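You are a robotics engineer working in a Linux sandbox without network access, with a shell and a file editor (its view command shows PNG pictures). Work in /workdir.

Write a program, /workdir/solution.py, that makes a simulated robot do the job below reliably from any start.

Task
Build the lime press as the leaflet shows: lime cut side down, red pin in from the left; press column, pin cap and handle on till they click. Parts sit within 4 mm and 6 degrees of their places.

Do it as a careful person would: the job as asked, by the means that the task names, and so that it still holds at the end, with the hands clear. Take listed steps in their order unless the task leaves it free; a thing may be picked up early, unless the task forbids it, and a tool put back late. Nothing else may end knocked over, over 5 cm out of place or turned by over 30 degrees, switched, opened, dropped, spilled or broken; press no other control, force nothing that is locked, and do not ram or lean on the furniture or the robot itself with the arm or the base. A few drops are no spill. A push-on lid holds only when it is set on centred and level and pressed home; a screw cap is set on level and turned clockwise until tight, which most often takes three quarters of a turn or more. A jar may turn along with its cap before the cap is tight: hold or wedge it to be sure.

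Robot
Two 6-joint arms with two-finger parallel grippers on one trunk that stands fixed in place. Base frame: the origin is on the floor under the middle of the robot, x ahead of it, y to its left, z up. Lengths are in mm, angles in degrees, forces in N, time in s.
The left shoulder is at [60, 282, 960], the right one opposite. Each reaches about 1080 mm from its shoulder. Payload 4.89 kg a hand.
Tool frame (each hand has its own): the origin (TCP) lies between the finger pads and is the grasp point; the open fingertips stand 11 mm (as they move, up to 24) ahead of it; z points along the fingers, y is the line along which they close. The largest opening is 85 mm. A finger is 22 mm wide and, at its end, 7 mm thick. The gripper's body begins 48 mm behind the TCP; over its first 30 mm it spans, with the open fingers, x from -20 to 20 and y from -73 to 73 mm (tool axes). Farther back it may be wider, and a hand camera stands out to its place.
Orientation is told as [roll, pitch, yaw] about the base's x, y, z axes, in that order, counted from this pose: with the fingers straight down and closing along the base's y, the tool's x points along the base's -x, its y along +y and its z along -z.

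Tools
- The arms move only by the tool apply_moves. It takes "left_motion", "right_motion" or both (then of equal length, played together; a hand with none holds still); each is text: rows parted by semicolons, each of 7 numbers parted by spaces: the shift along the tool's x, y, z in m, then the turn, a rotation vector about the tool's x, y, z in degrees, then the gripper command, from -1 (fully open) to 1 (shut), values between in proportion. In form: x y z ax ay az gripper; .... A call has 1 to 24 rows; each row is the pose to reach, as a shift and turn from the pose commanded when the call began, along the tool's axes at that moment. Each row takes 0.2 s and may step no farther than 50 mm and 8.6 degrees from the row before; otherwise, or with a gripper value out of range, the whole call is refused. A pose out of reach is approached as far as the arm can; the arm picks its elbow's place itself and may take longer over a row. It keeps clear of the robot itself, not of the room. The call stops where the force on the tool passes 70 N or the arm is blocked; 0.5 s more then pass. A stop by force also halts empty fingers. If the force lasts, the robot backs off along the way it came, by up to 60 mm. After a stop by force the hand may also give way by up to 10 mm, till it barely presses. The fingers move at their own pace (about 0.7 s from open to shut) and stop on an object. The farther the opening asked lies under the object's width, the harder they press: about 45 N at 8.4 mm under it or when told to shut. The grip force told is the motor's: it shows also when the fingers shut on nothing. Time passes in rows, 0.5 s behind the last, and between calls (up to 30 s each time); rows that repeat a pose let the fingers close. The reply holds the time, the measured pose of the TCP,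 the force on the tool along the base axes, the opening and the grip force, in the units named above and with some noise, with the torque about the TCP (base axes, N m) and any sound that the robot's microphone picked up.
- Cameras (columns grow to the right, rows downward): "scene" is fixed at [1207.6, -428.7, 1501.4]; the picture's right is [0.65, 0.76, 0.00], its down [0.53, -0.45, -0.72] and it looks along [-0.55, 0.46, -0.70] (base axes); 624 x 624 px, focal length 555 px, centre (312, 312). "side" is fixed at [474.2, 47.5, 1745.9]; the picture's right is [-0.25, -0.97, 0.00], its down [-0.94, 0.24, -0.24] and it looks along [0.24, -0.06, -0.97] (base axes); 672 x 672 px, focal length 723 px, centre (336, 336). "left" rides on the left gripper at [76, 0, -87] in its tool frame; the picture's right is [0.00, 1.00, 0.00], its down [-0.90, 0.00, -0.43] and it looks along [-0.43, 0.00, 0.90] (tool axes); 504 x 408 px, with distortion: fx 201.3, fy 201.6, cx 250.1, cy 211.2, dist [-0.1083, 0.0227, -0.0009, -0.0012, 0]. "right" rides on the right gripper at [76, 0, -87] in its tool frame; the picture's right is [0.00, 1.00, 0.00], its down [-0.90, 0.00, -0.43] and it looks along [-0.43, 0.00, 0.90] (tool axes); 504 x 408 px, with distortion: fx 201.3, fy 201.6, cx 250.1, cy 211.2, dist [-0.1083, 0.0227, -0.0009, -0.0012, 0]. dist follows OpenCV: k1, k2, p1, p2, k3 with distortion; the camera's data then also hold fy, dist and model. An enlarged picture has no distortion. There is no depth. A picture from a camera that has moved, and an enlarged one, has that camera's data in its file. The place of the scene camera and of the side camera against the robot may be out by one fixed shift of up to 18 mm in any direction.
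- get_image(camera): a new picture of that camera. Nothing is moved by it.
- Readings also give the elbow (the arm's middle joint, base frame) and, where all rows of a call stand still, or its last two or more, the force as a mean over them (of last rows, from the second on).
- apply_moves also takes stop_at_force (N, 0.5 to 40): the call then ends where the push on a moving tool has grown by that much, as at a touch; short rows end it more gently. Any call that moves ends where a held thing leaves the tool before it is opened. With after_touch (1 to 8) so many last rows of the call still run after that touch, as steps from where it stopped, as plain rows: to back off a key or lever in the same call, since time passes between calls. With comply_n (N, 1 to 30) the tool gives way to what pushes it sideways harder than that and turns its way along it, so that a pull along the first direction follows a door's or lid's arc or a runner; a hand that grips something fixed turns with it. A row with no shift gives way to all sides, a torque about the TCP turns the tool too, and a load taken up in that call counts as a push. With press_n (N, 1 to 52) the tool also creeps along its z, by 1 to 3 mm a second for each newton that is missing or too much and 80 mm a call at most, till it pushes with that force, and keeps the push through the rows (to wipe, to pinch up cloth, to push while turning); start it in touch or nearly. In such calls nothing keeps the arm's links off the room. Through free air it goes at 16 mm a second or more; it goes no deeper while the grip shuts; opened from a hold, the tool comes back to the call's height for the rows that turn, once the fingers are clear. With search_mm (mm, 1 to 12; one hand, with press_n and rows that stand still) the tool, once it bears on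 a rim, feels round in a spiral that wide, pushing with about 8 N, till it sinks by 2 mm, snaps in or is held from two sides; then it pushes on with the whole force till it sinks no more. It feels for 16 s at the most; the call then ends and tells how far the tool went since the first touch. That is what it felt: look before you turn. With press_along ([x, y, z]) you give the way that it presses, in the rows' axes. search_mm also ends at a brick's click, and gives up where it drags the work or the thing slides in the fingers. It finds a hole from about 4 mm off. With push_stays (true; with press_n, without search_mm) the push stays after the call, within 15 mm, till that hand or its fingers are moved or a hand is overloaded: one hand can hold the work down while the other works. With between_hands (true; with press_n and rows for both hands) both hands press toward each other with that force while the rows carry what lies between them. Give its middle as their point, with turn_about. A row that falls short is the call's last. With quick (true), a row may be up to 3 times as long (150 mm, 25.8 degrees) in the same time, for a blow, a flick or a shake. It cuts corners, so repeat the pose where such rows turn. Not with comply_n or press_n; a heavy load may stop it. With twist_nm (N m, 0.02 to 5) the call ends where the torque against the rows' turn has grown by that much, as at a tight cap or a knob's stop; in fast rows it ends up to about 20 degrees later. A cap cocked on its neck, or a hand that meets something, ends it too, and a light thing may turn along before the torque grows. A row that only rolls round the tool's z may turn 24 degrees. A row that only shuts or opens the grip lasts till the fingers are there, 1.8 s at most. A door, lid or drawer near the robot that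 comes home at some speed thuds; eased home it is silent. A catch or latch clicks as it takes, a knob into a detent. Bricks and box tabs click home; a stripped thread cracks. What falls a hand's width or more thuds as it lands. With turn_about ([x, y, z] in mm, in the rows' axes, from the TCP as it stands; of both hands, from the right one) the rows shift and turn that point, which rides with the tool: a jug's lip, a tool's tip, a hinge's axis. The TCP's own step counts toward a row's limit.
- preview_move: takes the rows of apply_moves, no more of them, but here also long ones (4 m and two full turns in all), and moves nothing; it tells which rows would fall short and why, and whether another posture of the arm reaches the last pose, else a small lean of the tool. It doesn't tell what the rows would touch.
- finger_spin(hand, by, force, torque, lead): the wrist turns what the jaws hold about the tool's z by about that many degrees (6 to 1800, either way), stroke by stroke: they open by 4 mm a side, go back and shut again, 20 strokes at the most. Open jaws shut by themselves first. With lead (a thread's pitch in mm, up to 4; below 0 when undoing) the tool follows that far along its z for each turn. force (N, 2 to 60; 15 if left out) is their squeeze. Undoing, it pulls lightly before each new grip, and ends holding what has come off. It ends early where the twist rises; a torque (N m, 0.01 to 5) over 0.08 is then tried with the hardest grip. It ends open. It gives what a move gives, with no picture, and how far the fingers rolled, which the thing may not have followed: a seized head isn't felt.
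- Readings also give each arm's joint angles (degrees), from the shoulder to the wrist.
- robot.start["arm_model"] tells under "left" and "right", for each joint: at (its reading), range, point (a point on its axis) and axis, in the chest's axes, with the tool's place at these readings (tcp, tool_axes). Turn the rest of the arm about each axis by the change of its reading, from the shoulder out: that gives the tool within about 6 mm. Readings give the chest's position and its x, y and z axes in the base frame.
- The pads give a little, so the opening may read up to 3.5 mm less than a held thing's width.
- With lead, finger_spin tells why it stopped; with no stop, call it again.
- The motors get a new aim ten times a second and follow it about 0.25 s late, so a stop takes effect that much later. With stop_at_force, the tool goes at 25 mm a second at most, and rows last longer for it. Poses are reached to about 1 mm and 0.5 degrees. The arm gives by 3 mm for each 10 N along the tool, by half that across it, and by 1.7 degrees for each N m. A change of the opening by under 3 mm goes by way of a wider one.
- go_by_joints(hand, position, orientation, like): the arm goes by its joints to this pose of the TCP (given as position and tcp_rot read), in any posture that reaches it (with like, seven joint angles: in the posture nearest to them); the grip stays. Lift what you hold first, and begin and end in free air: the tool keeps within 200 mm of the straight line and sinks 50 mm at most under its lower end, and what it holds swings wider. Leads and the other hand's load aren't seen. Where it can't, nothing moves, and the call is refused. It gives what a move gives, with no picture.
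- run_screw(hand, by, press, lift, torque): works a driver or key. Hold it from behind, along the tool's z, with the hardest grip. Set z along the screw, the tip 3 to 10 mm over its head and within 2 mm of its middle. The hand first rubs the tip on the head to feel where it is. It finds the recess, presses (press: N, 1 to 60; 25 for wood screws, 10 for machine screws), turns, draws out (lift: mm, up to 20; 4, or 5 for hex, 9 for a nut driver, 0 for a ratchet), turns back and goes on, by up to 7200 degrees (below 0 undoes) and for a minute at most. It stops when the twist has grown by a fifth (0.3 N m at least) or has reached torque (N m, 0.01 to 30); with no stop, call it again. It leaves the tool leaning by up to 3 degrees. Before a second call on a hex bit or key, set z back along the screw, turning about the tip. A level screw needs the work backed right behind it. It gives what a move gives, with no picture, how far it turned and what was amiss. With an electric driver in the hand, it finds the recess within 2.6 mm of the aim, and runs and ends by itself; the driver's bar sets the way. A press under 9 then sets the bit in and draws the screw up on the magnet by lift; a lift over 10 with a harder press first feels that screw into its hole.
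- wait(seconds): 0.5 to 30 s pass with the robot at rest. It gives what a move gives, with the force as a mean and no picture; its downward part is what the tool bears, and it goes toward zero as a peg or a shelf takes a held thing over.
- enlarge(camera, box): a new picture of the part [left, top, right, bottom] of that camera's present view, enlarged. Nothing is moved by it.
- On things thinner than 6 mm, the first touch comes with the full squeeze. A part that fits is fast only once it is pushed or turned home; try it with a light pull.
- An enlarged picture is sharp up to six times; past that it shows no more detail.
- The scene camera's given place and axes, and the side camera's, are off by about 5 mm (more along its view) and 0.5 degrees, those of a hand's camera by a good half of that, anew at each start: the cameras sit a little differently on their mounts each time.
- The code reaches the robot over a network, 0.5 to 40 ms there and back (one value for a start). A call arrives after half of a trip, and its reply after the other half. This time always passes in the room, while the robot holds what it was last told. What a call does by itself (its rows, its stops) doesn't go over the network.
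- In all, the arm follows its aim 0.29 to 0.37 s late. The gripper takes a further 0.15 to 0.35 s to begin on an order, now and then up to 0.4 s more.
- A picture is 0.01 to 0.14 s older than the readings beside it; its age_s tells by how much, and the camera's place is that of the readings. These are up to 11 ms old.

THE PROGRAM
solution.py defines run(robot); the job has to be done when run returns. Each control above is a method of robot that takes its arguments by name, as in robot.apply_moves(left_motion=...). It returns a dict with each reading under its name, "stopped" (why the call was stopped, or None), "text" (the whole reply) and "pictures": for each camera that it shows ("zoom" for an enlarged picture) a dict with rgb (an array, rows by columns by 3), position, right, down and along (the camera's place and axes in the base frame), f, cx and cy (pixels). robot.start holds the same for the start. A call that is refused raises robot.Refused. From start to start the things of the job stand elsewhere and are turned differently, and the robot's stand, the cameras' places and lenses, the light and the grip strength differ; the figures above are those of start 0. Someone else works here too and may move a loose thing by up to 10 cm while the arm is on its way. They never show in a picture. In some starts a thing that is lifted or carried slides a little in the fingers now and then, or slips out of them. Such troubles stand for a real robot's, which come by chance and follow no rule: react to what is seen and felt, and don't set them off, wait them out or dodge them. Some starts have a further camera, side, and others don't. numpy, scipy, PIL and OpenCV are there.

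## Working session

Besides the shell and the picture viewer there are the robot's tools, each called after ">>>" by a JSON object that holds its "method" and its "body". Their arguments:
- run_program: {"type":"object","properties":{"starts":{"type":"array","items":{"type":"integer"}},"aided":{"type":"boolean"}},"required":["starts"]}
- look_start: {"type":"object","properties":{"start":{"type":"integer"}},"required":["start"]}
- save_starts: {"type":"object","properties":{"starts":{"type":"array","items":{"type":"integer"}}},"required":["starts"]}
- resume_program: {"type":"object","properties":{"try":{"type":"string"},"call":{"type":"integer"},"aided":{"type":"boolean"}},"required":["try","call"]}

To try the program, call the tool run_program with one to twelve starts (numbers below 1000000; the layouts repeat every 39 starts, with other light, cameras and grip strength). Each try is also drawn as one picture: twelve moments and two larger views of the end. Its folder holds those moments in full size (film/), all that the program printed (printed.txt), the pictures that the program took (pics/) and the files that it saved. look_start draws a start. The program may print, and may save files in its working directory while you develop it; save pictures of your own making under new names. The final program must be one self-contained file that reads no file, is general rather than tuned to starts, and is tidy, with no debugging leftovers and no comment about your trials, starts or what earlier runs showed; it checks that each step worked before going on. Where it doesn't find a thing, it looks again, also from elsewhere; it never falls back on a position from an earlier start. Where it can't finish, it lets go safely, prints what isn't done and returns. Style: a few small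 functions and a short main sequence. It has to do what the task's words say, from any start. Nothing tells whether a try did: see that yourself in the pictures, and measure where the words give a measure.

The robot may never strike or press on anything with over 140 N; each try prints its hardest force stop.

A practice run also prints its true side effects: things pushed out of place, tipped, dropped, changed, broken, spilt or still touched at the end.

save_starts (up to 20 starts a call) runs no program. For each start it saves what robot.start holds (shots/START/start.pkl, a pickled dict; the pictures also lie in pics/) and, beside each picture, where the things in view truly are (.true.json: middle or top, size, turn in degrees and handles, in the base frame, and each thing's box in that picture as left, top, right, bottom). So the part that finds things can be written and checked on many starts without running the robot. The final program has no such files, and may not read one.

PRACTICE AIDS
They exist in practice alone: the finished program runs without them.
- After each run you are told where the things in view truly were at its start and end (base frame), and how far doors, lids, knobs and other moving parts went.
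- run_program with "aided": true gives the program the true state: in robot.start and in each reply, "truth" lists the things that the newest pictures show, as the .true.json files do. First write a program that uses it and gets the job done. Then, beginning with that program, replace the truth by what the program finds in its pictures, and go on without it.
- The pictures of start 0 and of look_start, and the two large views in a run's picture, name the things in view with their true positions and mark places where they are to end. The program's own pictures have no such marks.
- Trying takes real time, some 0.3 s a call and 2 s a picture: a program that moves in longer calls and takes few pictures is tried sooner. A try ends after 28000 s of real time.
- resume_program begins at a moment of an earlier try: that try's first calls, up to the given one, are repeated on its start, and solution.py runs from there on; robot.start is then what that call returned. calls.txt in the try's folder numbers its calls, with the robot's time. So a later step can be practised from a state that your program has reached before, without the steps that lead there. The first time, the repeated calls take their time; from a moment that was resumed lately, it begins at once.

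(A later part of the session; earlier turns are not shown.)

```bash
cd /workdir && cat src/a_geom.py src/b_shape.py src/c_fit.py
```

```text
"""Builds the lime press: finds the parts with the hand cameras and puts them together in the leaflet's order."""
import contextlib
import functools
import itertools
import re
from typing import NamedTuple

import cv2
import numpy as np
from scipy.ndimage import gaussian_filter, maximum_filter1d
from scipy.spatial import KDTree
from scipy.spatial.transform import Rotation

X, Y, Z = np.eye(3)
inv = np.linalg.inv
norm = np.linalg.norm


class Trouble(Exception):
    """A step did not work."""


class Lost(Exception):
    """A part is not to be found, so the job cannot be finished."""


# ---------------------------------------------------------------- poses (4 x 4, mm)

def unit(v):
    return np.asarray(v, float) / norm(v)


def frame(axes=np.eye(3), origin=(0, 0, 0)):
    pose = np.eye(4)
    pose[:3, :3], pose[:3, 3] = axes, origin
    return pose


def shift(*v):
    return frame(origin=np.ravel(v))


def turn(axis, degrees):
    return frame(Rotation.from_rotvec(np.multiply(axis, degrees), degrees=True).as_matrix())


def nudge(step):
    """The pose for three shifts (mm) and a rotation vector (degrees)."""
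    return shift(step[:3]) @ turn(step[3:], 1)


def difference(a, b):
    """The step, in a's axes, for which a @ nudge(step) is b."""
    rel = inv(a) @ b
    return np.r_[rel[:3, 3], Rotation.from_matrix(rel[:3, :3]).as_rotvec(degrees=True)]


def distance(a, b):
    return norm(a[:3, 3] - b[:3, 3])


def apply(pose, points):
    points = np.asarray(points)
    return (points.reshape(-1, 3) @ pose[:3, :3].T + pose[:3, 3]).reshape(points.shape)


def angle(a, b):
    return np.degrees(np.arctan2(norm(np.cross(a, b)), np.dot(a, b)))


def heading(v):
    return np.degrees(np.arctan2(v[1], v[0]))


def raised(pose, height):
    return shift(0, 0, height) @ pose


def withdrawn(tool, height):
    """The tool's pose, raised as steeply as it can be in the plane of its pads."""
    return shift(height * unit(Z - tool[:3, 1] * tool[2, 1])) @ tool


# ---------------------------------------------------------------- shapes

def circle(sides=36):
    a = np.linspace(0, 2 * np.pi, sides, endpoint=False)
    return np.c_[np.cos(a), np.sin(a)]


SQUARE = np.array([(1., -1), (1, 1), (-1, 1), (-1, -1)])
ALONG_X, ALONG_Y = turn(Y, 90), turn(X, -90)


def rounded(half_x, half_y, radius):
    arcs = [np.radians(np.linspace(-90, 0, 7) + 90 * i) for i in range(4)]
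    return np.vstack([corner * (half_x - radius, half_y - radius) + radius * np.c_[np.cos(a), np.sin(a)]
                      for corner, a in zip(SQUARE, arcs)])


def loft(outline, profile, place=np.eye(4)):
    """A surface as a grid of points: the outline at each (scale, height) of the profile."""
    return np.array([apply(place, np.c_[outline * s, np.full(len(outline), h)]) for s, h in profile])


def prism(outline, low, high, place=np.eye(4)):
    middle = np.mean(outline, 0)
    return loft(outline - middle, [(0, low), (1, low), (1, high), (0, high)], place @ shift(*middle, 0))


def box(x, y, z):
    return prism(SQUARE * (np.ptp(x) / 2, np.ptp(y) / 2), *z, shift(np.mean(x), np.mean(y), 0))


def lathe(profile, place=np.eye(4)):
    return loft(circle(), profile, place)


def dome(radius, height, start=0):
    return [(radius * np.cos(a), height * np.sin(a)) for a in np.radians(np.arange(start, 91, 10))]


def scatter(triangle, spacing):
    a, b, c = triangle
    u, v = (g.reshape(-1, 1) for g in np.meshgrid(*[np.arange(0, 1, spacing / norm(p - a)) for p in (b, c)]))
    return (a + u * (b - a) + v * (c - a))[(u + v).ravel() <= 1]


class Shape:
    """Triangles, points along their edges with the normals of the faces to both sides, and a cloud of points."""

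    def __init__(self, *grids, spacing=2.0):
        self.grids, triangles, edges = grids, [], []
        for g in grids:
            beside = np.roll(g, -1, 1)
            normal = np.cross(beside[1:] - g[:-1], g[1:] - beside[:-1])
            normal /= norm(normal, axis=2, keepdims=True) + 1e-9
            triangles += [np.stack([g[:-1], beside[:-1], g[1:]], 2), np.stack([beside[:-1], beside[1:], g[1:]], 2)]
            rims = np.concatenate([-normal[:1], normal, -normal[-1:]])
            edges += [np.stack([g, beside, rims[:-1], rims[1:]], 2),
                      np.stack([g[:-1], g[1:], np.roll(normal, 1, 1), normal], 2)]
        triangles = np.concatenate([t.reshape(-1, 3, 3) for t in triangles])
        area = norm(np.cross(triangles[:, 1] - triangles[:, 0], triangles[:, 2] - triangles[:, 0]), axis=1)
        self.triangles = triangles[area > 1e-4]
        start, end, left, right = np.concatenate([e.reshape(-1, 4, 3) for e in edges]).transpose(1, 0, 2)
        length = norm(end - start, axis=1)
        count = np.where((length > 1e-3) & ((left * right).sum(1) < 0.99999), np.ceil(length / spacing), 0).astype(int)
        edge = np.repeat(np.arange(len(count)), count)
        along = np.concatenate([(np.arange(n) + 0.5) / n for n in count if n])
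        self.points = start[edge] + along[:, None] * (end - start)[edge]
        self.tangents = (end - start)[edge] / length[edge, None]
        self.left, self.right = left[edge], right[edge]
        self.sharp = (self.left * self.right).sum(1) < 0.8
        self.middle, self.size = (self.points.min(0) + self.points.max(0)) / 2, np.ptp(self.points, axis=0).max()
        large = self.triangles[area[area > 1e-4] > (3 * spacing) ** 2]
        cloud = np.vstack([self.points] + [scatter(t, 1.5 * spacing) for t in large])
        self.cloud = cloud[np.unique(cloud // (1.5 * spacing), axis=0, return_index=True)[1]]

    def edges(self, eye, screens, most):
        """At most so many points, with tangents, on the creases and outlines that are visible from the eye."""
        rays = eye - self.points
        a, b = (rays * self.left).sum(1) > 0, (rays * self.right).sum(1) > 0
        drawn = np.flatnonzero((a != b) | (self.sharp & a))
        drawn = drawn[::len(drawn) // most + 1]
        drawn = drawn[~hidden(self.points[drawn], eye, np.concatenate([self.triangles, screens]))]
        return self.points[drawn], self.tangents[drawn]


def hidden(points, eye, triangles):
    """Which points lie behind one of the triangles, as seen from the eye."""
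    corners, rays = (triangles - eye).astype(np.float32), (points - eye).astype(np.float32)
    ahead = unit(rays.sum(0) + 1e-6)
    for across in (unit(np.cross(ahead, (0.6, 0.8, 0))), unit(np.cross(ahead, (-0.8, 0.6, 0)))):
        slopes = (rays @ across) / np.maximum(rays @ ahead, 1)
        for wall in (across - slopes.max(initial=0) * ahead, slopes.min(initial=0) * ahead - across):
            corners = corners[((corners @ wall.astype(np.float32)) < 0).any(1)]
    u, v = corners[:, [1, 2, 0]], corners[:, [2, 0, 1]]
    sides = u[..., [1, 2, 0]] * v[..., [2, 0, 1]] - u[..., [2, 0, 1]] * v[..., [1, 2, 0]]
    volume = (corners[:, 0] * sides[:, 0]).sum(1)
    sides = sides[abs(volume) > 1e-3] / volume[abs(volume) > 1e-3, None, None]
    a, b, c = (rays @ sides[:, i].T for i in range(3))
    nearness = np.where((a >= 0) & (b >= 0) & (c >= 0), a + b + c, 0).max(1, initial=0)
    return nearness > 1 + 0.8 / norm(rays, axis=1)


# ---------------------------------------------------------------- pictures and edge fitting

class View:
    """An undistorted picture; mounts[camera] corrects its camera's given pose, and woods[camera] its colours."""

    def __init__(self, camera, picture, mounts, woods):
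        self.camera, self.mounts, self.woods, self.rgb = camera, mounts, woods, picture["rgb"]
        self.screens = np.zeros((0, 3, 3))
        axes = Rotation.from_matrix(np.c_[picture["right"], picture["down"], picture["along"]])
        self.given = frame(axes.as_matrix(), picture["position"])
        self.f, self.centre = picture["f"], np.array([picture["cx"], picture["cy"]]) - 0.5
        self.fields, self.edges, self.corrected = {}, {}, {}
        self.tone, self.level = (cv2.GaussianBlur(self.rgb.astype(np.float32), (0, 0), blur) for blur in (1, 4))

    @property
    def pose(self):
        mount = tuple(self.mounts[self.camera])
        if mount not in self.corrected:
            self.corrected[mount] = self.given @ nudge(mount)
        return self.corrected[mount]

    def project(self, points):
        local = apply(inv(self.pose), points)
        return self.f * local[..., :2] / np.maximum(local[..., 2:], 1) + self.centre

    def covers(self, pixels, margin=2):
        return ((pixels >= margin) & (pixels < np.array(self.rgb.shape[1::-1]) - 1 - margin)).all(-1)

    def outline(self, shape, pose, most=1200):
        """The shape's visible edge points (own frame), their pixels and the edges' normals in the picture."""
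        back, key = inv(pose), (shape, most)
        if key not in self.edges or (abs(back @ self.edges[key][0] - np.eye(4)) > (0.03, 0.03, 0.03, 2)).any():
            self.edges[key] = pose, shape.edges(apply(back, self.pose[:3, 3]), apply(back, self.screens), most)
        points, tangents = self.edges[key][1]
        pixels = self.project(apply(pose, points))
        along = self.project(apply(pose, points + tangents)) - pixels
        length = norm(along, axis=1)
        keep = self.covers(pixels) & (length > 0.25 * self.scale(pose))
        return points[keep], pixels[keep], (along[:, ::-1] * (1, -1))[keep] / length[keep, None]

    def scale(self, pose):
        """Pixels per mm at that place."""
        return self.f / max(apply(inv(self.pose), pose[:3, 3])[2], 50)

    def edge_field(self, blur):
        """Thin edges as vectors of twice their direction, smeared over so many pixels."""
        if blur not in self.fields:
            dx, dy = (cv2.Sobel(self.tone, -1, *d) / (4 * self.level + 100) for d in ((1, 0), (0, 1)))
            double = np.dstack([(dx * dx - dy * dy).sum(2), (2 * dx * dy).sum(2)])
            power = norm(double, axis=2)
            half = np.arctan2(double[..., 1], double[..., 0]) / 2
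            grid, across = np.dstack(np.indices(power.shape)[::-1]), np.dstack([np.cos(half), np.sin(half)])
            crest = (power >= sample(power, grid + across)) & (power >= sample(power, grid - across))
            thin = double * (crest / (power + EDGE_CONTRAST ** 2))[..., None]
            self.fields[blur] = cv2.GaussianBlur(thin, (0, 0), blur) * blur * 2.5
        return self.fields[blur]

    def tints(self):
        """The logarithms of green over red, of blue over red and of red."""
        logs = np.log(self.tone + 4)
        return np.dstack([logs[..., 1:] - logs[..., :1], logs[..., 0]])

    def coloured(self, colour):
        """Where the picture shows that colour, judged against the wood of the table."""
        key = colour, *self.woods[self.camera]
        if key not in self.fields:
            tints = self.tints() - (*self.woods[self.camera], 0)
            wood = tints[norm(tints[..., :2], axis=2) < 0.12]
            tints -= np.median(wood, 0) if len(wood) > 5000 else (0, 0, np.median(tints[..., 2]))
            self.fields[key] = COLOURS[colour](*np.moveaxis(tints, 2, 0)).astype(np.float32)
        return self.fields[key]

    def nearest_edges(self, pixels, normals, reach):
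        """How far along each normal the likeliest edge lies (px), and how sure that edge is (0 to 1)."""
        steps = np.arange(-np.ceil(reach) - 2, np.ceil(reach) + 3)
        line = pixels[:, None] + steps[:, None] * normals[:, None]
        aside = 1.5 * (normals[:, ::-1] * (1, -1))[:, None]
        tone = sum(sample(self.tone, line + k * aside) for k in (-1, 0, 1)) / 3
        slope = norm((tone[:, 2:] - tone[:, :-2]) / (sample(self.level, pixels[:, None]) + 25), axis=2)
        before, here, after = slope[:, :-2], slope[:, 1:-1], slope[:, 2:]
        sure = np.where((here > before) & (here >= after), here ** 2 / (here ** 2 + EDGE_CONTRAST ** 2), 0)
        where = steps[2:-2] + 0.5 * (before - after) / np.minimum(before - 2 * here + after, -1e-6)
        best = np.arange(len(pixels)), (sure * np.exp(-(steps[2:-2] / reach) ** 2)).argmax(1)
        return np.where(sure[best] > 0, where[best], 0), sure[best]


class Imprint:
    """A shape's edges just where one view shows them; later views from the same side tell how it has moved since."""

    def __init__(self, shape, pose, view):
        points, pixels, normals = view.outline(shape, pose)
        miss, sure = view.nearest_edges(pixels, normals, view.scale(pose))
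        to_camera = inv(view.pose) @ pose
        offsets = normals * miss[:, None] * apply(to_camera, points)[:, 2:] / view.f
        self.points = (points + offsets @ to_camera[:2, :3])[sure > 0.3]
        self.tangents = (normals[:, ::-1] * (1, -1) @ to_camera[:2, :3])[sure > 0.3]

    def edges(self, eye, screens, most):
        return self.points, self.tangents


def sample(image, pixels):
    grid = pixels.astype(np.float32)
    return cv2.remap(image, grid[..., 0], grid[..., 1], cv2.INTER_LINEAR, borderMode=cv2.BORDER_REPLICATE)


def motion_terms(levers, pulls):
    """How a measure with these gradients changes as its points shift (per mm) and turn (per degree)."""
    return np.c_[pulls, np.radians(np.cross(levers, pulls))]


def edge_equations(view, shape, pose, reach):
    """Per edge point: its miss (mm), its weight, and the miss's slopes by the pose and by the camera's mount."""
    points, pixels, normals = view.outline(shape, pose)
    if not len(points):
        return np.zeros(0), np.zeros(0), np.zeros((0, 6)), np.zeros((0, 6))
    scale, to_camera = view.scale(pose), inv(view.pose) @ pose
    reach = max(reach * scale, 2.0)
    miss, sure = view.nearest_edges(pixels, normals, reach)
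    local = apply(to_camera, points)
    pulls = np.c_[normals, -(normals * local[:, :2]).sum(1) / local[:, 2]] * view.f / local[:, 2:] / scale
    weight = sure / (1 + (miss / (0.4 * reach)) ** 2)
    return miss / scale, weight, motion_terms(points, pulls @ to_camera[:3, :3]), -motion_terms(local, pulls)


def fit_together(shapes, guesses, spreads, views, reaches, cameras=()):
    """The poses that lay the shapes' edges on those in their views; the cameras' mounts are adjusted too.

    A spread tells how far (mm, degrees, own axes) the guess may be off.
    """
    poses, mounts = list(guesses), views[0][0].mounts
    prior = 1 / np.maximum(np.concatenate([*spreads, *[MOUNT_SPREAD] * len(cameras)]), 1e-3) ** 2
    for reach in reaches:
        off = np.concatenate([-difference(*pair) for pair in zip(poses, guesses)] + [mounts[c] for c in cameras])
        lhs, rhs = np.diag(prior), -prior * off
        for i, shape in enumerate(shapes):
            for view in views[i]:
                miss, weight, by_pose, by_mount = edge_equations(view, shape, poses[i], reach)
                slopes = np.hstack([by_pose * (i == k) for k in range(len(shapes))]
                                   + [by_mount * (view.camera == c) for c in cameras])
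                weighted = slopes.T * weight / EDGE_NOISE ** 2
                lhs, rhs = lhs + weighted @ slopes, rhs + weighted @ miss
        steps = np.linalg.solve(lhs, rhs).reshape(-1, 6)
        poses = [pose @ nudge(step) for pose, step in zip(poses, steps)]
        for camera, step in zip(cameras, steps[len(shapes):]):
            mounts[camera] += step
    return poses


def fit(shape, guess, views, spread, reaches=(4, 3, 2, 1.5, 1, 0.7, 0.7)):
    return fit_together([shape], [guess], [spread], [views], reaches)[0]


def edge_scores(shape, pose, views, shifts, grain):
    """For each shift (n x 3, base frame) of the pose, roughly how well the views show the shape's edges there."""
    total, count = np.zeros(len(shifts)), 20
    for view in views:
        points, _, normals = view.outline(shape, pose, 200)
        if len(points):
            points, (nx, ny) = apply(pose, points), normals.T
            field = view.edge_field(max(1, round(0.7 * grain * view.scale(pose))))
            found = sample(field, view.project(points + shifts[:, None]))
            total += np.minimum(found[..., 0] * (nx * nx - ny * ny) + found[..., 1] * 2 * nx * ny, 1).sum(1)
            count += len(points)
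    return total / count


def search(shape, guesses, views, shifts, grain, spread):
    """The best fit near any of the guessed poses under any of the shifts, which lie grain mm apart."""
    scores = np.array([edge_scores(shape, guess, views, shifts, grain) for guess in guesses])
    likeliest = np.argsort(-scores.max(1))[:3]
    fits = [fit(shape, shift(shifts[scores[i].argmax()]) @ guesses[i], views, spread) for i in likeliest]
    return max(fits, key=lambda pose: agreement(shape, pose, views))


def lattice(u, v, reach, grain):
    """Shifts that cover a disc in the plane of u and v."""
    steps = np.arange(-(reach // grain), reach // grain + 1) * grain
    return np.array([a * u + b * v for a in steps for b in steps if np.hypot(a, b) <= reach])


def edge_support(shape, pose, views, reach=1.0):
    """For each of the shape's visible edge points, how well the views show it where the pose puts it (0 to 1)."""
    return np.concatenate([edge_equations(view, shape, pose, reach)[1] for view in views])


def agreement(shape, pose, views, reach=1.0):
    weights = edge_support(shape, pose, views, reach)
    return weights.sum() / max(len(weights), 20)


MOUNT_SPREAD = np.array([2.5, 2.5, 5.0, 0.3, 0.3, 0.3])
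EDGE_NOISE = 2.5
EDGE_CONTRAST = 0.12

WOOD = (-0.3, -0.76)
COLOURS = {  # by a view's tints, each less the wood's
    "wood": lambda g, b, r: (abs(g) < 0.08) & (abs(b) < 0.2),
    "paper": lambda g, b, r: (g > 0.2) | (b > 0.45),
    "beige": lambda g, b, r: (abs(g - 0.145) < 0.075) & (abs(b - 0.31) < 0.14),
    "grey": lambda g, b, r: (abs(g - 0.27) < 0.14) & (b > 0.47) & (r > -1),
    "black": lambda g, b, r: (abs(g - 0.25) < 0.2) & (b > 0.35) & (r < -0.7),
    "green": lambda g, b, r: (g > 0.42) | (abs(g - 0.29) < 0.05) & (abs(b - 0.38) < 0.1) & (r > -0.3),  # or lime flesh
    "yellow": lambda g, b, r: (abs(g) < 0.25) & (b < -0.55),
    "red": lambda g, b, r: 0.4 * b - g > 0.28,
    "brown": lambda g, b, r: abs(0.4 * b - g - 0.2) < 0.12,
}
```

```bash
cd /workdir && cat src/d_parts.py src/e_arm.py
```

```text
# ---------------------------------------------------------------- the parts
# Each part's axes are those of the built press: x from the handle to the column, y to the left, z up.

CHEEK = [(-14.9, -118), (-14.9, -139.6), (-9.9, -144.6), (9.9, -144.6), (14.9, -139.6), (14.9, -118)]
BAR = [(-99.4, 6.3), (-99.4, -6.7), (-7.3, -6.7), (-9.6, 2.8), (-20.7, 2.8), (-20.7, 6.3)]
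TRAY = [loft(rounded(130, 100, 12), [(1, 0), (1, 15)]), loft(rounded(124, 94, 7), [(1, 15), (1, 5), (0, 5)])]
SHAPES = {
    "leaflet": Shape(prism([(-96, 0), (0, -265), (96, 0)], -210, 210, ALONG_Y), spacing=8),
    "left tray": Shape(*TRAY, lathe([(29.8, 5), (29.8, 27.5), (26.5, 27.5), (26.5, 5)], shift(68, 42, 0)),
                       loft(SQUARE, [(19, 5), (19, 17), (16, 17), (16, 5)], shift(68, -42, 0)), spacing=4),
    "right tray": Shape(*TRAY, spacing=4),
    "base": Shape(prism(rounded(84.6, 54.6, 13.7), 0.6, 17),
                  loft(SQUARE, [(15.65, 17), (15.65, 14.5)], shift(54.8, 0, 0)),
                  lathe([(26, 17), (26, 14.5)], shift(-20, 0, 0)), spacing=3),
    "column": Shape(box((-14.9, 14.9), (-14.9, 14.9), (0.2, 118)), box((-18.7, 18.7), (-18.7, 18.7), (69.6, 74.9)),
                    prism(CHEEK, 6.5, 14.9, ALONG_Y), prism(CHEEK, -14.9, -6.5, ALONG_Y),
                    box((9.7, 14.9), (-6.5, 6.5), (118, 128.4)), box((-14.9, -9.7), (-6.5, 6.5), (118, 128.4)),
                    lathe([(4.4, -14.9), (4.4, 14.9)], shift(0, 0, 133) @ ALONG_Y)),
    "beaker": Shape(lathe([(0, 0.3), (24.8, 0.3), (24.4, 51.7), (22.3, 51.7), (22.3, 2.7), (0, 2.7)])),
    "bracket": Shape(loft(SQUARE, [(15.45, 0), (19.3, 0), (19.3, 33.3), (15.45, 33.3), (15.45, 0)]),
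                     lathe([(26.2, 0), (31.8, 0), (31.8, 11.1), (26.2, 11.1), (26.2, 0)], shift(-75, 0, 0)),
                     box((-45, -19.3), (-8.7, 8.7), (0, 11.6))),
    "funnel": Shape(lathe([(0, 0), (6, 0), (25.6, 11.7), (25.6, 21.7), (29.45, 21.7), (29.45, 31.6), (26.65, 31.6),
                           (26.65, 24.2), (22, 24.2), (22, 11.5), (3, 1)])),
    "strainer": Shape(lathe([(0, 5.7), (21.85, 5.7), (21.85, 1.2), (22.85, 0.2), (25.4, 0.2), (25.4, 15.9),
                             (22.85, 15.9), (21.85, 14.9), (21.85, 10.4), (0, 10.4)])),
    "lime": Shape(lathe([(0, 0)] + dome(21.1, 24.4))),
    "lever": Shape(lathe([(4.3, -5.8), (10, -5.8), (10, 5.8), (4.3, 5.8), (4.3, -5.8)], ALONG_Y),
                   prism(BAR, -5.8, 5.8, ALONG_Y), lathe(dome(21, 5.1, -90), shift(-75.4, 0, -12.6)),
                   lathe([(0, -123.3), (3.5, -123.3), (5, -121.8), (5, -99.4)], ALONG_X)),
    "pin": Shape(lathe([(0, -41.5), (2.2, -41.5), (4, -39.7), (4, 0), (10.9, 0), (10.9, 13.1), (0, 13.1)], ALONG_Y)),
    "cap": Shape(lathe([(0, -15.9), (9.9, -15.9), (10.9, -14.9), (10.9, 0), (5.3, 0), (4, -2), (4, -9), (0, -9)],
                       ALONG_Y)),
    "handle": Shape(lathe([(0, -69), (9.9, -69), (11.85, -67.1), (11.85, -1.9), (9.9, 0), (6.4, 0), (5, -2), (5, -20),
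                           (0, -20)], ALONG_X)),
}
TELLTALES = {  # edges that tell one end from the other (holes or a bore), and how well a true one shows at the least
    "strainer": (Shape(*SHAPES["strainer"].grids, *[lathe([(r, 10.5), (r, 10.7)]) for r in range(5, 18, 3)]), 0.1),
    "beaker": (SHAPES["beaker"], 0.1),
    "cap": (SHAPES["cap"], 0.2),
    "handle": (SHAPES["handle"], 0.3),
}


class Grip(NamedTuple):
    tip: tuple  # where the fingertips go, in the part's axes
    width: float
    yaws: tuple
    leans: range = range(-40, 41, 10)


class Joint(NamedTuple):
    parent: str
    place: tuple  # in the parent's axes
    way: np.ndarray  # that the part goes in
    stroke: float  # from how far off it has to come straight
    force: float = 8  # the hardest push
    fall: float = 0  # how far over its place the fingers have to leave it


GRIPS = {
    "column": Grip((0, 0, 88), 30, (0, 90, 180, 270)),
    "beaker": Grip((0, 0, 25), 49, (0,)),
    "bracket": Grip((0, 0, 13.5), 39, (0, 90, 180, 270), range(-60, 61, 10)),
    "funnel": Grip((0, 0, 23), 59, (0,), range(-70, 71, 10)),
    "strainer": Grip((0, 0, 8.5), 51, (0,)),
    "lime": Grip((0, 0, 2), 42, (0,)),
    "lever": Grip((-32, 0, -5), 12, (0, 180)),
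    "pin": Grip((0, 16.9, -9.4), 22, (-90,), range(28, 29)),
    "cap": Grip((0, -17.7, -9.4), 22, (90,), range(28, 29)),
    "handle": Grip((-35, 0, -6), 24, (0, 180)),
}
PINCHES = {  # lines across which a part can be taken however it lies: their direction, the width, and their middles
    "column": [(across, 30, [(0, 0, 20), (0, 0, 50), (0, 0, 92), (0, 0, 128)]) for across in (X, Y)],
    "beaker": [(Y, 49, [(0, 0, 14), (0, 0, 26), (0, 0, 44)]), (Y, 5, [(0, 22, 47)]), (Z, 52, [(0, 15, 26)])],
    "bracket": [(X, 39, [(0, 0, 25), (0, 19, 12), (0, -19, 12)]), (Y, 39, [(0, 0, 10), (0, 0, 23), (15, 0, 16)]),
                (Y, 64, [(-75, 0, 0), (-75, 0, 11)]), (Z, 33, [(0, 15, 16.6), (0, -15, 16.6), (15, 0, 16.6)]),
                (Z, 11, [(-75, 28, 5.5), (-75, -28, 5.5), (-103, 0, 5.5)]), (X, 8, [(-103, 0, 3), (-103, 0, 8)])],
    "funnel": [(Y, 59, [(0, 0, 20), (0, 0, 29)]), (Y, 51, [(0, 0, 8)]), (Y, 5, [(0, 26.8, 32)])],
    "strainer": [(Y, 51, [(0, 0, 0), (0, 0, 8), (0, 0, 16)]), (Y, 6, [(0, 22.2, -2), (0, 22.2, 18)]),
                 (Z, 16, [(0, 20, 8)])],
    "lime": [(Y, 42, [(0, 0, 2), (0, 0, 7)]), (Y, 40, [(0, 0, 13)]), (Z, 24, [(0, 0, 12)])],
    "lever": [(Y, 12, [(-32, 0, 0), (-32, 0, -8), (0, 0, 0)]), (Z, 13, [(-38, 0, 0)]), (Y, 10, [(-113, 0, 0)]),
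              (Z, 10, [(-113, 0, 0)]), (Y, 42, [(-75.4, 0, -12)])],
    "pin": [(X, 22, [(0, 6.5, 0)]), (X, 8, [(0, -15, 0), (0, -30, 0)])],
    "cap": [(X, 22, [(0, -16, 0), (0, -8, 0), (0, 0, 0)]), (Y, 16, [(0, -8, 0)])],
    "handle": [(Y, 24, [(-12, 0, 0), (-35, 0, 0), (-58, 0, 0)]), (X, 69, [(-34.5, 0, 0)])],
}
PUSHES = {  # from where the fingertips push on a part that is in
    "column": Grip((0, 0, 156), 14, (0, 90, 180, 270)),
    "pin": Grip((0, 44, -10.3), 0, (-90,), range(28, 29)),
}
WRENCHES = {  # turn the base this way or that: one open finger in its socket, the other beside its flank
    sense: Grip((24, 34.4 * sense, 7.5), 85, (42 * sense, 42 * sense + 180), range(1)) for sense in (1, -1)}
HOOK = Grip((-12, 0, 13), 0, (0,), range(20, 41, 10))  # draws it: shut fingers in its round hollow, from that middle
SOFT_GAPS = {"lime": 37.5}
JOINTS = {  # in the leaflet's order
    "column": Joint("base", (55, 0, 6), -Z, 14, force=26),
    "beaker": Joint("base", (-20, 0, 12.5), -Z, 8),
    "bracket": Joint("column", (0, 0, 75.3), -Z, 73),
    "funnel": Joint("bracket", (-75, 0, -9.5), -Z, 16, force=4),
    "strainer": Joint("funnel", (0, 0, 24.5), -Z, 10, force=4),
    "lime": Joint("strainer", (0, 0, 10.4), -Z, 10, force=4, fall=3.5),
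    "lever": Joint("column", (0, 0, 133), -Z, 25, force=6),
    "pin": Joint("column", (0, 15, 133), -Y, 45, force=6),
    "cap": Joint("column", (0, -15, 133), Y, 15, force=26),
    "handle": Joint("lever", (-100, 0, 0), X, 27),
}
IN_TRAYS = ("lever", "pin", "cap", "handle")
CLICKING = ("column", "cap", "handle")
ROUND_ABOUT = {"beaker": Z, "funnel": Z, "strainer": Z, "lime": Z, "pin": Y, "cap": Y, "handle": X}


@functools.cache
def twins(name):
    """The turns that leave the part as it is."""
    if name in ROUND_ABOUT:
        return [turn(ROUND_ABOUT[name], a) for a in range(0, 360, 15)]
    return [np.eye(4), turn(Z, 180)] if name == "column" else [np.eye(4)]


def leeway(name, mm, degrees):
    """A spread of so many mm and degrees, but for the turn that a round part does not show."""
    return np.r_[np.ones(3) * mm, degrees * (1 - ROUND_ABOUT.get(name, np.zeros(3)))]


# ---------------------------------------------------------------- arms and hands

SIDES = {"left": 1, "right": -1}
DOWN = turn(Y, 180)
CAMERA = frame(np.c_[Y, (-0.9026, 0, -0.4304), (-0.4304, 0, 0.9026)], (76, 0, -87))
LONGEST_STRETCH = 806


def shoulder(side):
    return np.array([60, 420 * SIDES[side], 960])


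def wrist_axes(side, position, z):
    """The wrist's middle, the way that the arm's first joints point, and the axis that the wrist bends round."""
    middle = position - 242 * z
    x, y, _ = middle - shoulder(side)
    swing = np.arctan2(y, x) + SIDES[side] * np.arcsin(134.3 / max(np.hypot(x, y), 135))
    across = np.array([-np.sin(swing), np.cos(swing), 0])
    return middle, across, unit(np.cross(z, across))


def wrist_joints(side, pose):
    """The middles of the wrist's housings, from the hand to the forearm."""
    middle, across, axis = wrist_axes(side, pose[:3, 3], pose[:3, 2])
    return np.array([middle, middle - 100 * axis, middle - 100 * axis + 127 * SIDES[side] * across])


def posture(side, pose):
    """How far the arm is stretched (mm), and how far its wrist is bent and rolled (degrees)."""
    x, z = pose[:3, 0], pose[:3, 2]
    middle, across, axis = wrist_axes(side, pose[:3, 3], z)
    stretch = norm(np.cross(middle - 100 * axis - shoulder(side), across))
    return stretch, 90 - angle(z, across), np.degrees(np.arctan2(np.cross(axis, x) @ z, -axis @ x))


def between(side, a, b, step=48):
    """Poses from a to b, a row's length apart; the wrist rolls the way that its stops allow."""
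    rolls = posture(side, a)[2], posture(side, b)[2]

    def at(share):
        position, z = a[:3, 3] + share * (b - a)[:3, 3], unit(a[:3, 2] + share * (b - a)[:3, 2])
        x = -apply(turn(z, -np.interp(share, (0, 1), rolls)), wrist_axes(side, position, z)[2])
        return frame(np.c_[x, np.cross(z, x), z], position)

    change = difference(a, b)
    count = int(max(norm(change[:3]) / step, norm(change[3:]) / 8.4)) + 1
    while True:
        poses = [at(share) for share in np.linspace(0, 1, count + 1)]
        widest = max(norm(difference(p, q)[3:]) for p, q in zip(poses, poses[1:]))
        if widest < 8.45:
            return poses[1:]
        count = int(count * widest / 8.4) + 1


def fingertip(gap):
    """How far the fingertips stand ahead of the TCP."""
    return np.sqrt(57.15 ** 2 - (gap / 2 - 4.9) ** 2) - 32.5


def hand_boxes(gap):
    """The gripper as boxes (low and high corner) in the tool frame; the first two are the fingertips."""
    g, tip = gap / 2, fingertip(gap)
    finger = [((-11, g, tip - 20), (11, g + 7.5, tip)), ((-11, g, tip - 38), (11, g + 16, tip - 20)),
              ((-19, g + 6, -55), (19, g + 30, tip - 38))]
    pairs = [np.sort(np.multiply(b, (1, s, 1)), 0) for b in finger for s in (1, -1)]
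    return np.array(pairs + [((-20, -max(g + 30, 63), -85), (20, max(g + 30, 63), -48)),
                             ((-42, -45, -290), (42, 45, -78)), ((-64, -30, -120), (-30, 30, -78)),
                             ((30, -25, -125), (100, 25, -72))])


@functools.cache
def hand_shape(gap):
    return Shape(*[box(*corners.T) for corners in hand_boxes(gap)], spacing=8)


def upright(yaw, lean=0):
    """The tool with its fingers down, leaning them away from its camera."""
    return turn(Z, yaw) @ turn(Y, -lean) @ DOWN


class Grasp(NamedTuple):
    pose: np.ndarray  # of the tool, in the part's axes
    width: float
    spare: float = 13  # how much wider the fingers open for it

    @property
    def opening(self):
        return self.width + self.spare


class Link:
    """The robot's last readings, the poses that its hands were last sent to, and whether a catch took or let go."""

    def __init__(self, robot):
        self.robot, self.readings = robot, dict(robot.start)
        self.clicked = self.popped = False
        self.aims = {side: self.pose(side) for side in SIDES}

    def pose(self, side):
        axes = Rotation.from_euler("xyz", self.readings[side + "_tcp_rot"], degrees=True).as_matrix()
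        return frame(axes, self.readings[side + "_position"]) @ DOWN

    def call(self, control, **arguments):
        reply = getattr(self.robot, control)(**arguments)
        self.readings.update(reply)
        for sound in re.findall("snap|pop", " ".join(re.findall("heard:.*", reply["text"]))):
            self.clicked, self.popped = sound == "snap", self.popped or sound == "pop"
        if reply["stopped"]:
            self.aims = {side: self.pose(side) for side in SIDES}
        return reply


class Hand:
    def __init__(self, link, side):
        self.link, self.side = link, side
        self.load = self.hold = self.width = None  # what it carries: its name, pose in the tool frame and width
        self.imprint = None  # how the load looked when it was taken
        self.asked_gap, self.wall = 85, -560

    @property
    def pose(self):
        return self.link.pose(self.side)

    @property
    def aim(self):
        return self.link.aims[self.side]

    @property
    def gap(self):
        return float(self.link.readings[self.side + "_finger_gap"])

    @property
    def grasp(self):
        return Grasp(inv(self.hold), self.width)

    def grips(self, name, width):
        return max(width - 4.5, SOFT_GAPS.get(name, 0) + 1.2) < self.gap < width + 3

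    def reaches(self, pose, spare):
        stretch, bend, roll = posture(self.side, pose)
        return (280 < stretch < LONGEST_STRETCH - spare and -72 < SIDES[self.side] * bend < 52
                and abs(roll) < 170 - spare and wrist_joints(self.side, pose)[2, 1] > self.wall + 110 + spare)

    def within_reach(self, pose, spare=8):
        """The pose, drawn toward an easy place as far as the arm needs."""
        inward = (np.array([450, 200 * SIDES[self.side], 0]) - pose[:3, 3]) * (1, 1, 0)
        for share in np.arange(0, 1, 0.02):
            if self.reaches(shift(share * inward) @ pose, spare):
                return shift(share * inward) @ pose
        raise Trouble(f"the {self.side} arm cannot take up a pose")

    def rows(self, poses):
        steps = [difference(self.aim, pose) / (1000, 1000, 1000, 1, 1, 1) for pose in poses]
        grip = np.clip(1 - self.asked_gap / 42.5, -1, 1)
        return ";".join(" ".join(f"{v:.5f}" for v in (*step, grip)) for step in steps)

    def play(self, poses, **options):
        """Send the poses as rows; tells why the hand did not get to the last one, if it did not."""
        while poses:
            batch, poses = poses[:24], poses[24:]
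            rows = {self.side + "_motion": self.rows(batch)}
            self.link.aims[self.side] = batch[-1]
            stopped = self.link.call("apply_moves", **rows, **options)["stopped"]
            row = re.search(r"row (\d+).*left the tool", stopped or "")
            if self.load and (row or not self.grips(self.load, self.width)):
                raise Trouble(f"the {self.load} has slipped from the {self.side} hand")
            if row:
                rest = batch[min(int(row[1]), len(batch)) - 1:]
                poses = between(self.side, self.aim, rest[0]) + rest[1:] + poses
            elif stopped:
                return stopped
        if "press_n" not in options and distance(self.pose, self.aim) > 12:
            self.link.aims[self.side] = self.pose
            return "out of reach"

    def move(self, *goals, step=48):
        """Go through the poses in free air."""
        legs = [between(self.side, a, b, step) for a, b in zip((self.aim, *goals), goals)]
        if stopped := self.play([pose for leg in legs for pose in leg] + [goals[-1]]):
            raise Trouble(f"the {self.side} hand did not arrive ({stopped})")

    def settle(self, goal, way):
        """Go to the pose, and as exactly as the arm can onto its line along that way."""
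        self.move(goal, step=4)
        for _ in range(4):
            miss = (goal - self.pose)[:3, 3]
            if norm(np.cross(miss, way)) > 0.6:
                self.move(shift(0.6 * miss) @ self.aim)

    def feel(self, goal, force, step=4):
        """Go slowly toward the pose, till something pushes back with that force."""
        self.play(between(self.side, self.aim, goal, step), stop_at_force=force)

    def press(self, way, force, depth=0, aside=(0, 0, 0), **options):
        """Push along the way with that force, for as long as it takes to go so deep."""
        along, rows = (self.aim[:3, :3].T @ way).round(5).tolist(), int(np.clip(5 + depth / 3, 5, 24))
        self.play([shift(aside) @ self.aim] * rows, press_n=force, press_along=along, **options)
        self.link.aims[self.side] = shift(way * ((self.pose - self.aim)[:3, 3] @ way)) @ self.aim

    def set_gap(self, gap):
        self.asked_gap = gap
        self.play([self.aim] * 2)

    def picture(self, points):
        """An enlarged picture of what lies round the points."""
        local = apply(inv(self.pose @ CAMERA), points)
        flat = local[:, :2] / np.maximum(local[:, 2:], 0.55 * norm(local, axis=1, keepdims=True))
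        r2 = (flat ** 2).sum(1, keepdims=True)
        pixels = flat * (1 - 0.108 * r2 + 0.023 * r2 ** 2) * 201 + (250, 211)
        half = np.array([252, 204]) * np.clip(((np.ptp(pixels, axis=0) + 16) / (504, 408)).max(), 1 / 6, 1)
        middle = np.clip((pixels.min(0) + pixels.max(0)) / 2, half, (504, 408) - half)
        return self.enlarge(np.round([middle - half, middle + half]).astype(int).ravel().tolist())

    def enlarge(self, part):
        return self.link.call("enlarge", camera=self.side, box=part)["pictures"]["zoom"]
```

```bash
cd /workdir && cat src/f_find.py src/g_cell.py
```

```text
# ---------------------------------------------------------------- finding things

class Looks(NamedTuple):
    colour: str
    heart: tuple  # a point in the midst of that colour
    extent: tuple  # how far the colour goes from there, along the thing's x and y
    headings: range  # in which it may stand, as far as they look different


ANY, HALF, ROUND = range(0, 360, 10), range(-90, 90, 10), range(1)
LOOKS = {
    "base": Looks("green", (0, 0, 14), (85, 55), ANY),
    "leaflet": Looks("paper", (-72, 0, 0), (26, 212), range(-36, 37, 3)),
    "left tray": Looks("beige", (0, 0, 5), (130, 100), range(0, 360, 6)),
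    "right tray": Looks("beige", (0, 0, 5), (130, 100), range(-90, 90, 6)),
    "bracket": Looks("green", (-44, 0, 9), (65, 32), ANY),
    "lever": Looks("green", (-47, 0, -3), (58, 22), ANY),
    "lime": Looks("green", (0, 0, 12), (22, 22), ROUND),
    "funnel": Looks("yellow", (0, 0, 20), (30, 30), ROUND),
    "pin": Looks("red", (0, 7, 0), (11, 8), ANY),
    "handle": Looks("brown", (-35, 0, 0), (36, 12), HALF),
    "beaker": Looks("grey", (0, 0, 30), (25, 25), ROUND),
    "strainer": Looks("grey", (0, 0, 10), (26, 26), ROUND),
    "column": Looks("grey", (0, 0, 138), (15, 15), HALF),
    "cap": Looks("black", (0, -8, 0), (11, 9), HALF),
}
GRAIN = 4
FINGER_TRIANGLES = 96


def resting(name):
    """The poses in which the thing may rest, with its heart over the origin."""
    looks, points = LOOKS[name], SHAPES[name].points
    poses = [turn(Z, a) for a in looks.headings]
    if name == "funnel":
        poses += [turn(Z, a) @ turn(Y, 30) for a in range(0, 360, 30)]
    return [shift(*-apply(pose, looks.heart)[:2], -apply(pose, points)[:, 2].min()) @ pose for pose in poses]


def silhouette(view, points):
    hull = cv2.convexHull(view.project(points).clip(-9999, 9999).astype(np.int32))
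    return cv2.fillConvexPoly(np.zeros(view.rgb.shape[:2], np.uint8), hull, 1)


def colour_map(views, colour, grid, ground, claimed, doubt=0):
    """For each point of the grid, the share of the views that show the colour there.

    Only what shows in front of the ground counts; on the fingers or the claimed things it counts by the doubt.
    """
    total, count = 0, 0.3
    for view in views:
        taken = np.max([silhouette(view, p) for p in [*claimed, *view.screens[:FINGER_TRIANGLES]]], 0)
        free = silhouette(view, ground) > cv2.dilate(taken, np.ones((7, 7)))
        pixels = view.project(grid)
        weight = sample(free.astype(np.float32), pixels) * view.covers(pixels)
        total += sample(view.coloured(colour), pixels) * np.maximum(weight, doubt * view.covers(pixels))
        count += np.maximum(0.7 * weight + 0.3 * view.covers(pixels), np.sign(doubt) * view.covers(pixels))
    return total / count


def colour_marks(name):
    """Points on the thing that show its colour."""
    cloud, looks = SHAPES[name].cloud, LOOKS[name]
    return cloud[(abs(cloud - looks.heart) < (*looks.extent, 25)).all(1)]


def lookalikes(name, known):
    """The points of each known thing that shows this thing's colour."""
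    return [apply(pose, SHAPES[other].points) for other, pose in known.items()
            if other == "leaflet" or LOOKS[other].colour == LOOKS[name].colour]


def stencil(marks):
    """Weights that add up a map under the marks and take off some of what lies round them."""
    cells = np.round(marks[:, :2] / GRAIN).astype(int)
    half = abs(cells).max() + 7
    under = np.zeros((2 * half + 1,) * 2, np.float32)
    under[tuple((cells + half).T)] = 1
    under = cv2.morphologyEx(under, cv2.MORPH_CLOSE, np.ones((5, 5)))
    around = cv2.dilate(under, np.ones((9, 9))) - cv2.dilate(under, np.ones((3, 3)))
    return under / under.sum() - 0.7 * around / around.sum()


def candidates(name, views, area, floor, known):
    """The likeliest places of the thing by its colour, each as a score and a few poses, the best one first."""
    looks, poses, claimed = LOOKS[name], resting(name), lookalikes(name, known)
    marks, size = colour_marks(name), norm(looks.extent)
    axes = [np.arange(low - size - 16, high + size + 16, GRAIN) for low, high in area]
    spots = np.stack(np.meshgrid(*axes, [floor], indexing="ij"), -1)[:, :, 0]
    ground = np.vstack([spots[3::4, ::4], spots[3::4, ::4] + (100, 0, 0)]).reshape(-1, 3)
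    shown = colour_map(views, looks.colour, spots + Z * apply(poses[0], looks.heart)[2], ground, claimed)
    scores = np.array([cv2.filter2D(shown.astype(np.float32), -1, stencil(apply(pose, marks))) for pose in poses])
    within = ((spots[..., :2] > np.min(area, 1)) & (spots[..., :2] < np.max(area, 1))).all(2)
    spots, scores = spots[within], scores[:, within]
    enough = max(0.07, scores.max() * (0.8 if size > 60 else 0.3))
    for _ in range(5):
        near = norm(spots - spots[scores.max(0).argmax()], axis=1) < max(25, size)
        best = scores[:, near].max(1)
        if best.max() > enough:
            likely = np.argsort(-best)[:(best > 0.75 * best.max()).sum()]
            yield best.max(), [shift(spots[near][scores[i, near].argmax()]) @ poses[i] for i in likely]
        scores[:, near] = 0


def find(name, views, area, floors, known):
    """Where in the area (ranges of x and y), at about one of these heights, the views show the thing, or None."""
    shape, found = SHAPES[name], []
    places = sorted((c for floor in floors for c in candidates(name, views, area, floor, known)), key=lambda c: -c[0])
    if name == "leaflet":  # its print is all edges, so its colour has to do
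        return next((guesses[0] for colour, guesses in places if colour > 0.3), None)
    spread = leeway(name, (8, 8, 1), np.array([10, 10, 0]) if name == "funnel" else 8 * Z)
    for colour, guesses in places[:5]:
        heart = apply(guesses[0], LOOKS[name].heart)
        near = sorted((v for v in views if v.covers(v.project(heart), 10)), key=lambda v: norm(v.pose[:3, 3] - heart))
        if near and colour > 1.5 * max((score for score, _ in found), default=0) ** 2:
            pose = search(shape, guesses, near[:5], lattice(X, Y, 12, 3), 3, spread)
            found.append((agreement(shape, pose, near[:5], 2) * colour ** 0.5, pose))
    score, pose = max(found, key=lambda pair: pair[0], default=(0, None))
    LOG("find", name, [(round(float(f[0]), 2), round(float(c[0]), 2)) for f, c in zip(found, places)])
    return pose if score > 0.14 else None


def attitudes(name):
    """The ways in which a fallen part may lie, some 15 degrees apart, with its middle at the origin."""
    axis = ROUND_ABOUT.get(name, Z if name == "column" else X)
    level = frame(Rotation.align_vectors([X], [axis])[0].as_matrix()) @ shift(-SHAPES[name].middle)
    pitches, rolls = range(-45, 46, 15), range(0, 360, 30)
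    if name in ROUND_ABOUT or name == "column":
        pitches, rolls = range(-90, 91, 15), (0,) if name in ROUND_ABOUT else (0, 90)
    return [turn(Z, yaw) @ turn(Y, pitch) @ turn(X, roll) @ level for pitch in pitches for roll in rolls
            for yaw in np.linspace(0, 360, int(24 * np.cos(np.radians(pitch))) + 1, endpoint=False)]


def end_for_end(name, pose):
    return pose @ shift(SHAPES[name].middle) @ turn(np.roll(ROUND_ABOUT[name], 1), 180) @ shift(-SHAPES[name].middle)


def right_way_round(name, pose, views):
    """The pose, turned end for end if the views speak for that."""
    if name not in TELLTALES:
        return pose
    turned, (telltales, least) = fit(SHAPES[name], end_for_end(name, pose), views, leeway(name, 1, 1)), TELLTALES[name]
    return max(pose, turned, key=lambda option: (edge_support(telltales, option, views, 0.7) - least).sum())


class ColourVolume:
    """How much the views show a thing's colour at each point over the table, within reach of a spot on it."""

    def __init__(self, name, views, spot, reach, known):
        size, marks = SHAPES[name].size, colour_marks(name)
        self.grain, self.marks, rim = 3 if size < 55 else 4, marks[::len(marks) // 60 + 1], size / 2 + 10
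        axes = [np.arange(-reach - rim, reach + rim, self.grain)] * 2 + [np.arange(-rim, 150 + rim, self.grain)]
        grid = np.stack(np.meshgrid(*axes, indexing="ij"), -1)
        points = spot + grid.reshape(len(grid), -1, 3)
        shown = colour_map(views, LOOKS[name].colour, points, points[::4, ::7].reshape(-1, 3), lookalikes(name, known), 0.45)
        shown = np.where(grid[..., 2] < -self.grain, -2, shown.reshape(grid.shape[:3]))
        within = (norm(grid[..., :2], axis=3) < reach) & (abs(grid[..., 2] - 77) < 73)
        likely = np.argsort(-(gaussian_filter(shown.clip(0), 0.15 * size / self.grain) * within).ravel())[:6000]
        self.origin, self.shown, self.middles = points[0, 0], shown.ravel(), points.reshape(-1, 3)[likely]
        self.strides = np.array([shown[0].size, shown[0, 0].size, 1])

    def scores(self, pose, shifts=np.zeros((1, 3))):
        """For each shift of the pose, how much of the thing shows its colour there."""
        cells = [np.round(p / self.grain).astype(int) @ self.strides for p in (apply(pose, self.marks) - self.origin, shifts)]
        return self.shown.take(np.add.outer(*cells), mode="clip").mean(0).clip(0)


def find_fallen(name, views, spot, reach, known, guesses):
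    """The pose, however it lies, that the views show the part in: within reach of the spot, or near a guess."""
    shape, colours = SHAPES[name], ColourVolume(name, views, spot, reach, known)
    shifts, likely = colours.middles - colours.middles[0], []
    poses = [shift(colours.middles[0]) @ attitude for attitude in attitudes(name)]
    for pose in sorted(poses, key=lambda pose: -colours.scores(pose, shifts).max())[:200]:
        colour = colours.scores(pose, shifts)
        best = np.argsort(-colour)[:300]
        near = shifts[best] - shifts[best[0]]
        scores = edge_scores(shape, shift(shifts[best[0]]) @ pose, views[::2], near, colours.grain) * colour[best] ** 0.5
        likely.append((scores.max(), shift(shifts[best[scores.argmax()]]) @ pose))

    def merit(pose):
        over_table = apply(pose, shape.points)[:, 2].min() > spot[2] - 4
        return over_table * agreement(shape, pose, views, 1.5) ** 2 * (0.1 + colours.scores(pose)[0])

    def best_fits(poses, views, keep):
        fits = [fit(shape, pose, views, leeway(name, 6, 15), (6, 5, 4, 3, 3, 2, 2, 1.5, 1, 1)) for pose in poses]
        return sorted(fits, key=merit, reverse=True)[:keep]

    poses = best_fits(guesses + [pose for _, pose in sorted(likely, key=lambda pair: -pair[0])[:12]], views[1::2], 4)
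    if name in ROUND_ABOUT:
        along = np.outer(np.arange(-18, 19, 2), poses[0][:3, :3] @ ROUND_ABOUT[name])
        poses.append(search(shape, [end_for_end(name, poses[0])], views, along, 2, leeway(name, 4, 8)))
    return right_way_round(name, best_fits(poses, views, 1)[0], views)


# ---------------------------------------------------------------- the robot among the things

ROOM = 12  # mm kept free round a travelling hand


def box_distances(points, boxes):
    """How near the points come to each of the boxes, up to 30 mm."""
    points = points[((points > boxes.min((0, 1)) - 30) & (points < boxes.max((0, 1)) + 30)).all(1), None]
    outside = np.maximum(np.maximum(boxes[:, 0] - points, points - boxes[:, 1]), 0)
    return norm(outside, axis=2).min(0, initial=30)


def clouds(things):
    return [apply(pose, SHAPES[name].cloud) for name, pose in things.items()]


class Cell:
    """The robot and what is known of the things round it."""

    def __init__(self, robot):
        self.link = Link(robot)
        self.hands = {side: Hand(self.link, side) for side in SIDES}
        self.mounts = {side: np.zeros(6) for side in SIDES}
        self.woods = {side: WOOD for side in SIDES}
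        self.places = {}  # the poses of the things at rest
        self.sources = {}  # where the parts lay when they were taken
        self.last_seen = {}  # where the things were that have to be looked for
        self.built = ["base"]
        self.table = 0
        self.surveys = 0

    def other(self, hand):
        return next(h for h in self.hands.values() if h is not hand)

    def things(self):
        return {**self.places, **{h.load: h.pose @ h.hold for h in self.hands.values() if h.load}}

    def lose(self, name):
        self.last_seen[name] = self.places.pop(name)

    def between_trays(self):
        return np.mean([self.places[side + " tray"][:3, 3] for side in SIDES], 0)

    def view(self, hand, picture, name=None):
        """The picture as a view of the named thing, which the hands and the other things may hide."""
        view = View(hand.side, picture, self.mounts, self.woods)
        bodies = [(hand_shape(round(self.other(hand).gap)), self.other(hand).pose)]
        bodies += [(SHAPES[n], pose) for n, pose in self.things().items() if name and n != name]
        screens = [apply(pose, shape.triangles) for shape, pose in bodies
                   if view.covers(view.project(apply(pose, shape.cloud))).any()]
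        fingers = apply(hand.pose, hand_shape(round(hand.gap)).triangles[:FINGER_TRIANGLES])
        view.screens = np.concatenate([fingers, *screens])
        return view

    def look(self, hand, name):
        return self.view(hand, hand.picture(apply(self.things()[name], SHAPES[name].points)), name)

    def obstacles(self, hand):
        """Points on the other hand and on all things but this hand's load."""
        other = self.other(hand)
        things = {name: pose for name, pose in self.things().items() if name != hand.load}
        return np.vstack([apply(other.pose, hand_shape(round(other.gap)).cloud), *clouds(things)])

    def clearances(self, hand, pose, boxes, obstacles):
        """How near each of the boxes (in the tool frame), and last the wrist, comes to the obstacles or the table."""
        local = apply(inv(pose), obstacles)
        lowest = pose[2, 3] + (boxes * pose[2, :3]).min(1).sum(1) - self.table
        wrist = min(norm(obstacles[::5] - joint, axis=1).min() for joint in wrist_joints(hand.side, pose)) - 65
        return np.r_[np.minimum(box_distances(local, boxes), lowest), wrist]

    def blocked(self, hand, poses):
        """For each pose, whether the hand or its load would come too near to anything there."""
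        boxes = np.concatenate([hand_boxes(hand.gap), hand_boxes(hand.gap if hand.load else hand.asked_gap)])
        if hand.load:
            load = apply(hand.hold, SHAPES[hand.load].points)
            boxes = np.concatenate([boxes, [(load.min(0), load.max(0))]])
        obstacles = self.obstacles(hand)
        return np.array([self.clearances(hand, pose, boxes, obstacles).min() < ROOM for pose in poses])

    def vantage(self, hand, pose):
        """The pose, raised till the hand is free and drawn in till the arm reaches it."""
        for rise in range(0, 300, 8):
            if not self.blocked(hand, [hand.within_reach(raised(pose, rise))]):
                return hand.within_reach(raised(pose, rise))
        raise Trouble(f"no room for the {hand.side} hand")

    def travel(self, hand, goal):
        """Go to the goal, rising over what stands in the way; a load is carried slowly and no higher than needed."""
        line = [hand.aim, *between(hand.side, hand.aim, goal, 24 if hand.load else 46)]
        heights = np.array([pose[2, 3] for pose in line])
        if hand.load:
            heights[1:-1] = heights.min()
        for _ in range(40):
            heights = np.minimum(np.maximum.accumulate(heights), np.maximum.accumulate(heights[::-1])[::-1])
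            path = [hand.within_reach(raised(pose, height - pose[2, 3]), 4) for pose, height in zip(line, heights)]
            blocked = self.blocked(hand, path)
            if not blocked.any():
                tops = [raised(pose, top - pose[2, 3]) for pose, top in zip(path, maximum_filter1d(heights, 3))]
                return hand.move(*[hand.within_reach(pose, 4) for pose in tops[:1] + tops + tops[-1:]], goal)
            heights += 10 * blocked
        raise Trouble(f"no way for the {hand.side} hand")

    def park(self, hand):
        goal = shift(360, 285 * SIDES[hand.side], 1100) @ DOWN
        if distance(hand.pose, goal) > 20:
            self.travel(hand, goal)

    def two_views(self, hand, name, pose):
        """Views of the thing from both sides of that pose of the hand."""
        sides = sorted((pose @ shift(0, y, 0) for y in (50, -50)), key=lambda p: distance(p, hand.pose))
        views = []
        for side in sides:
            self.travel(hand, self.vantage(hand, side))
            views.append(self.look(hand, name))
        return views
```

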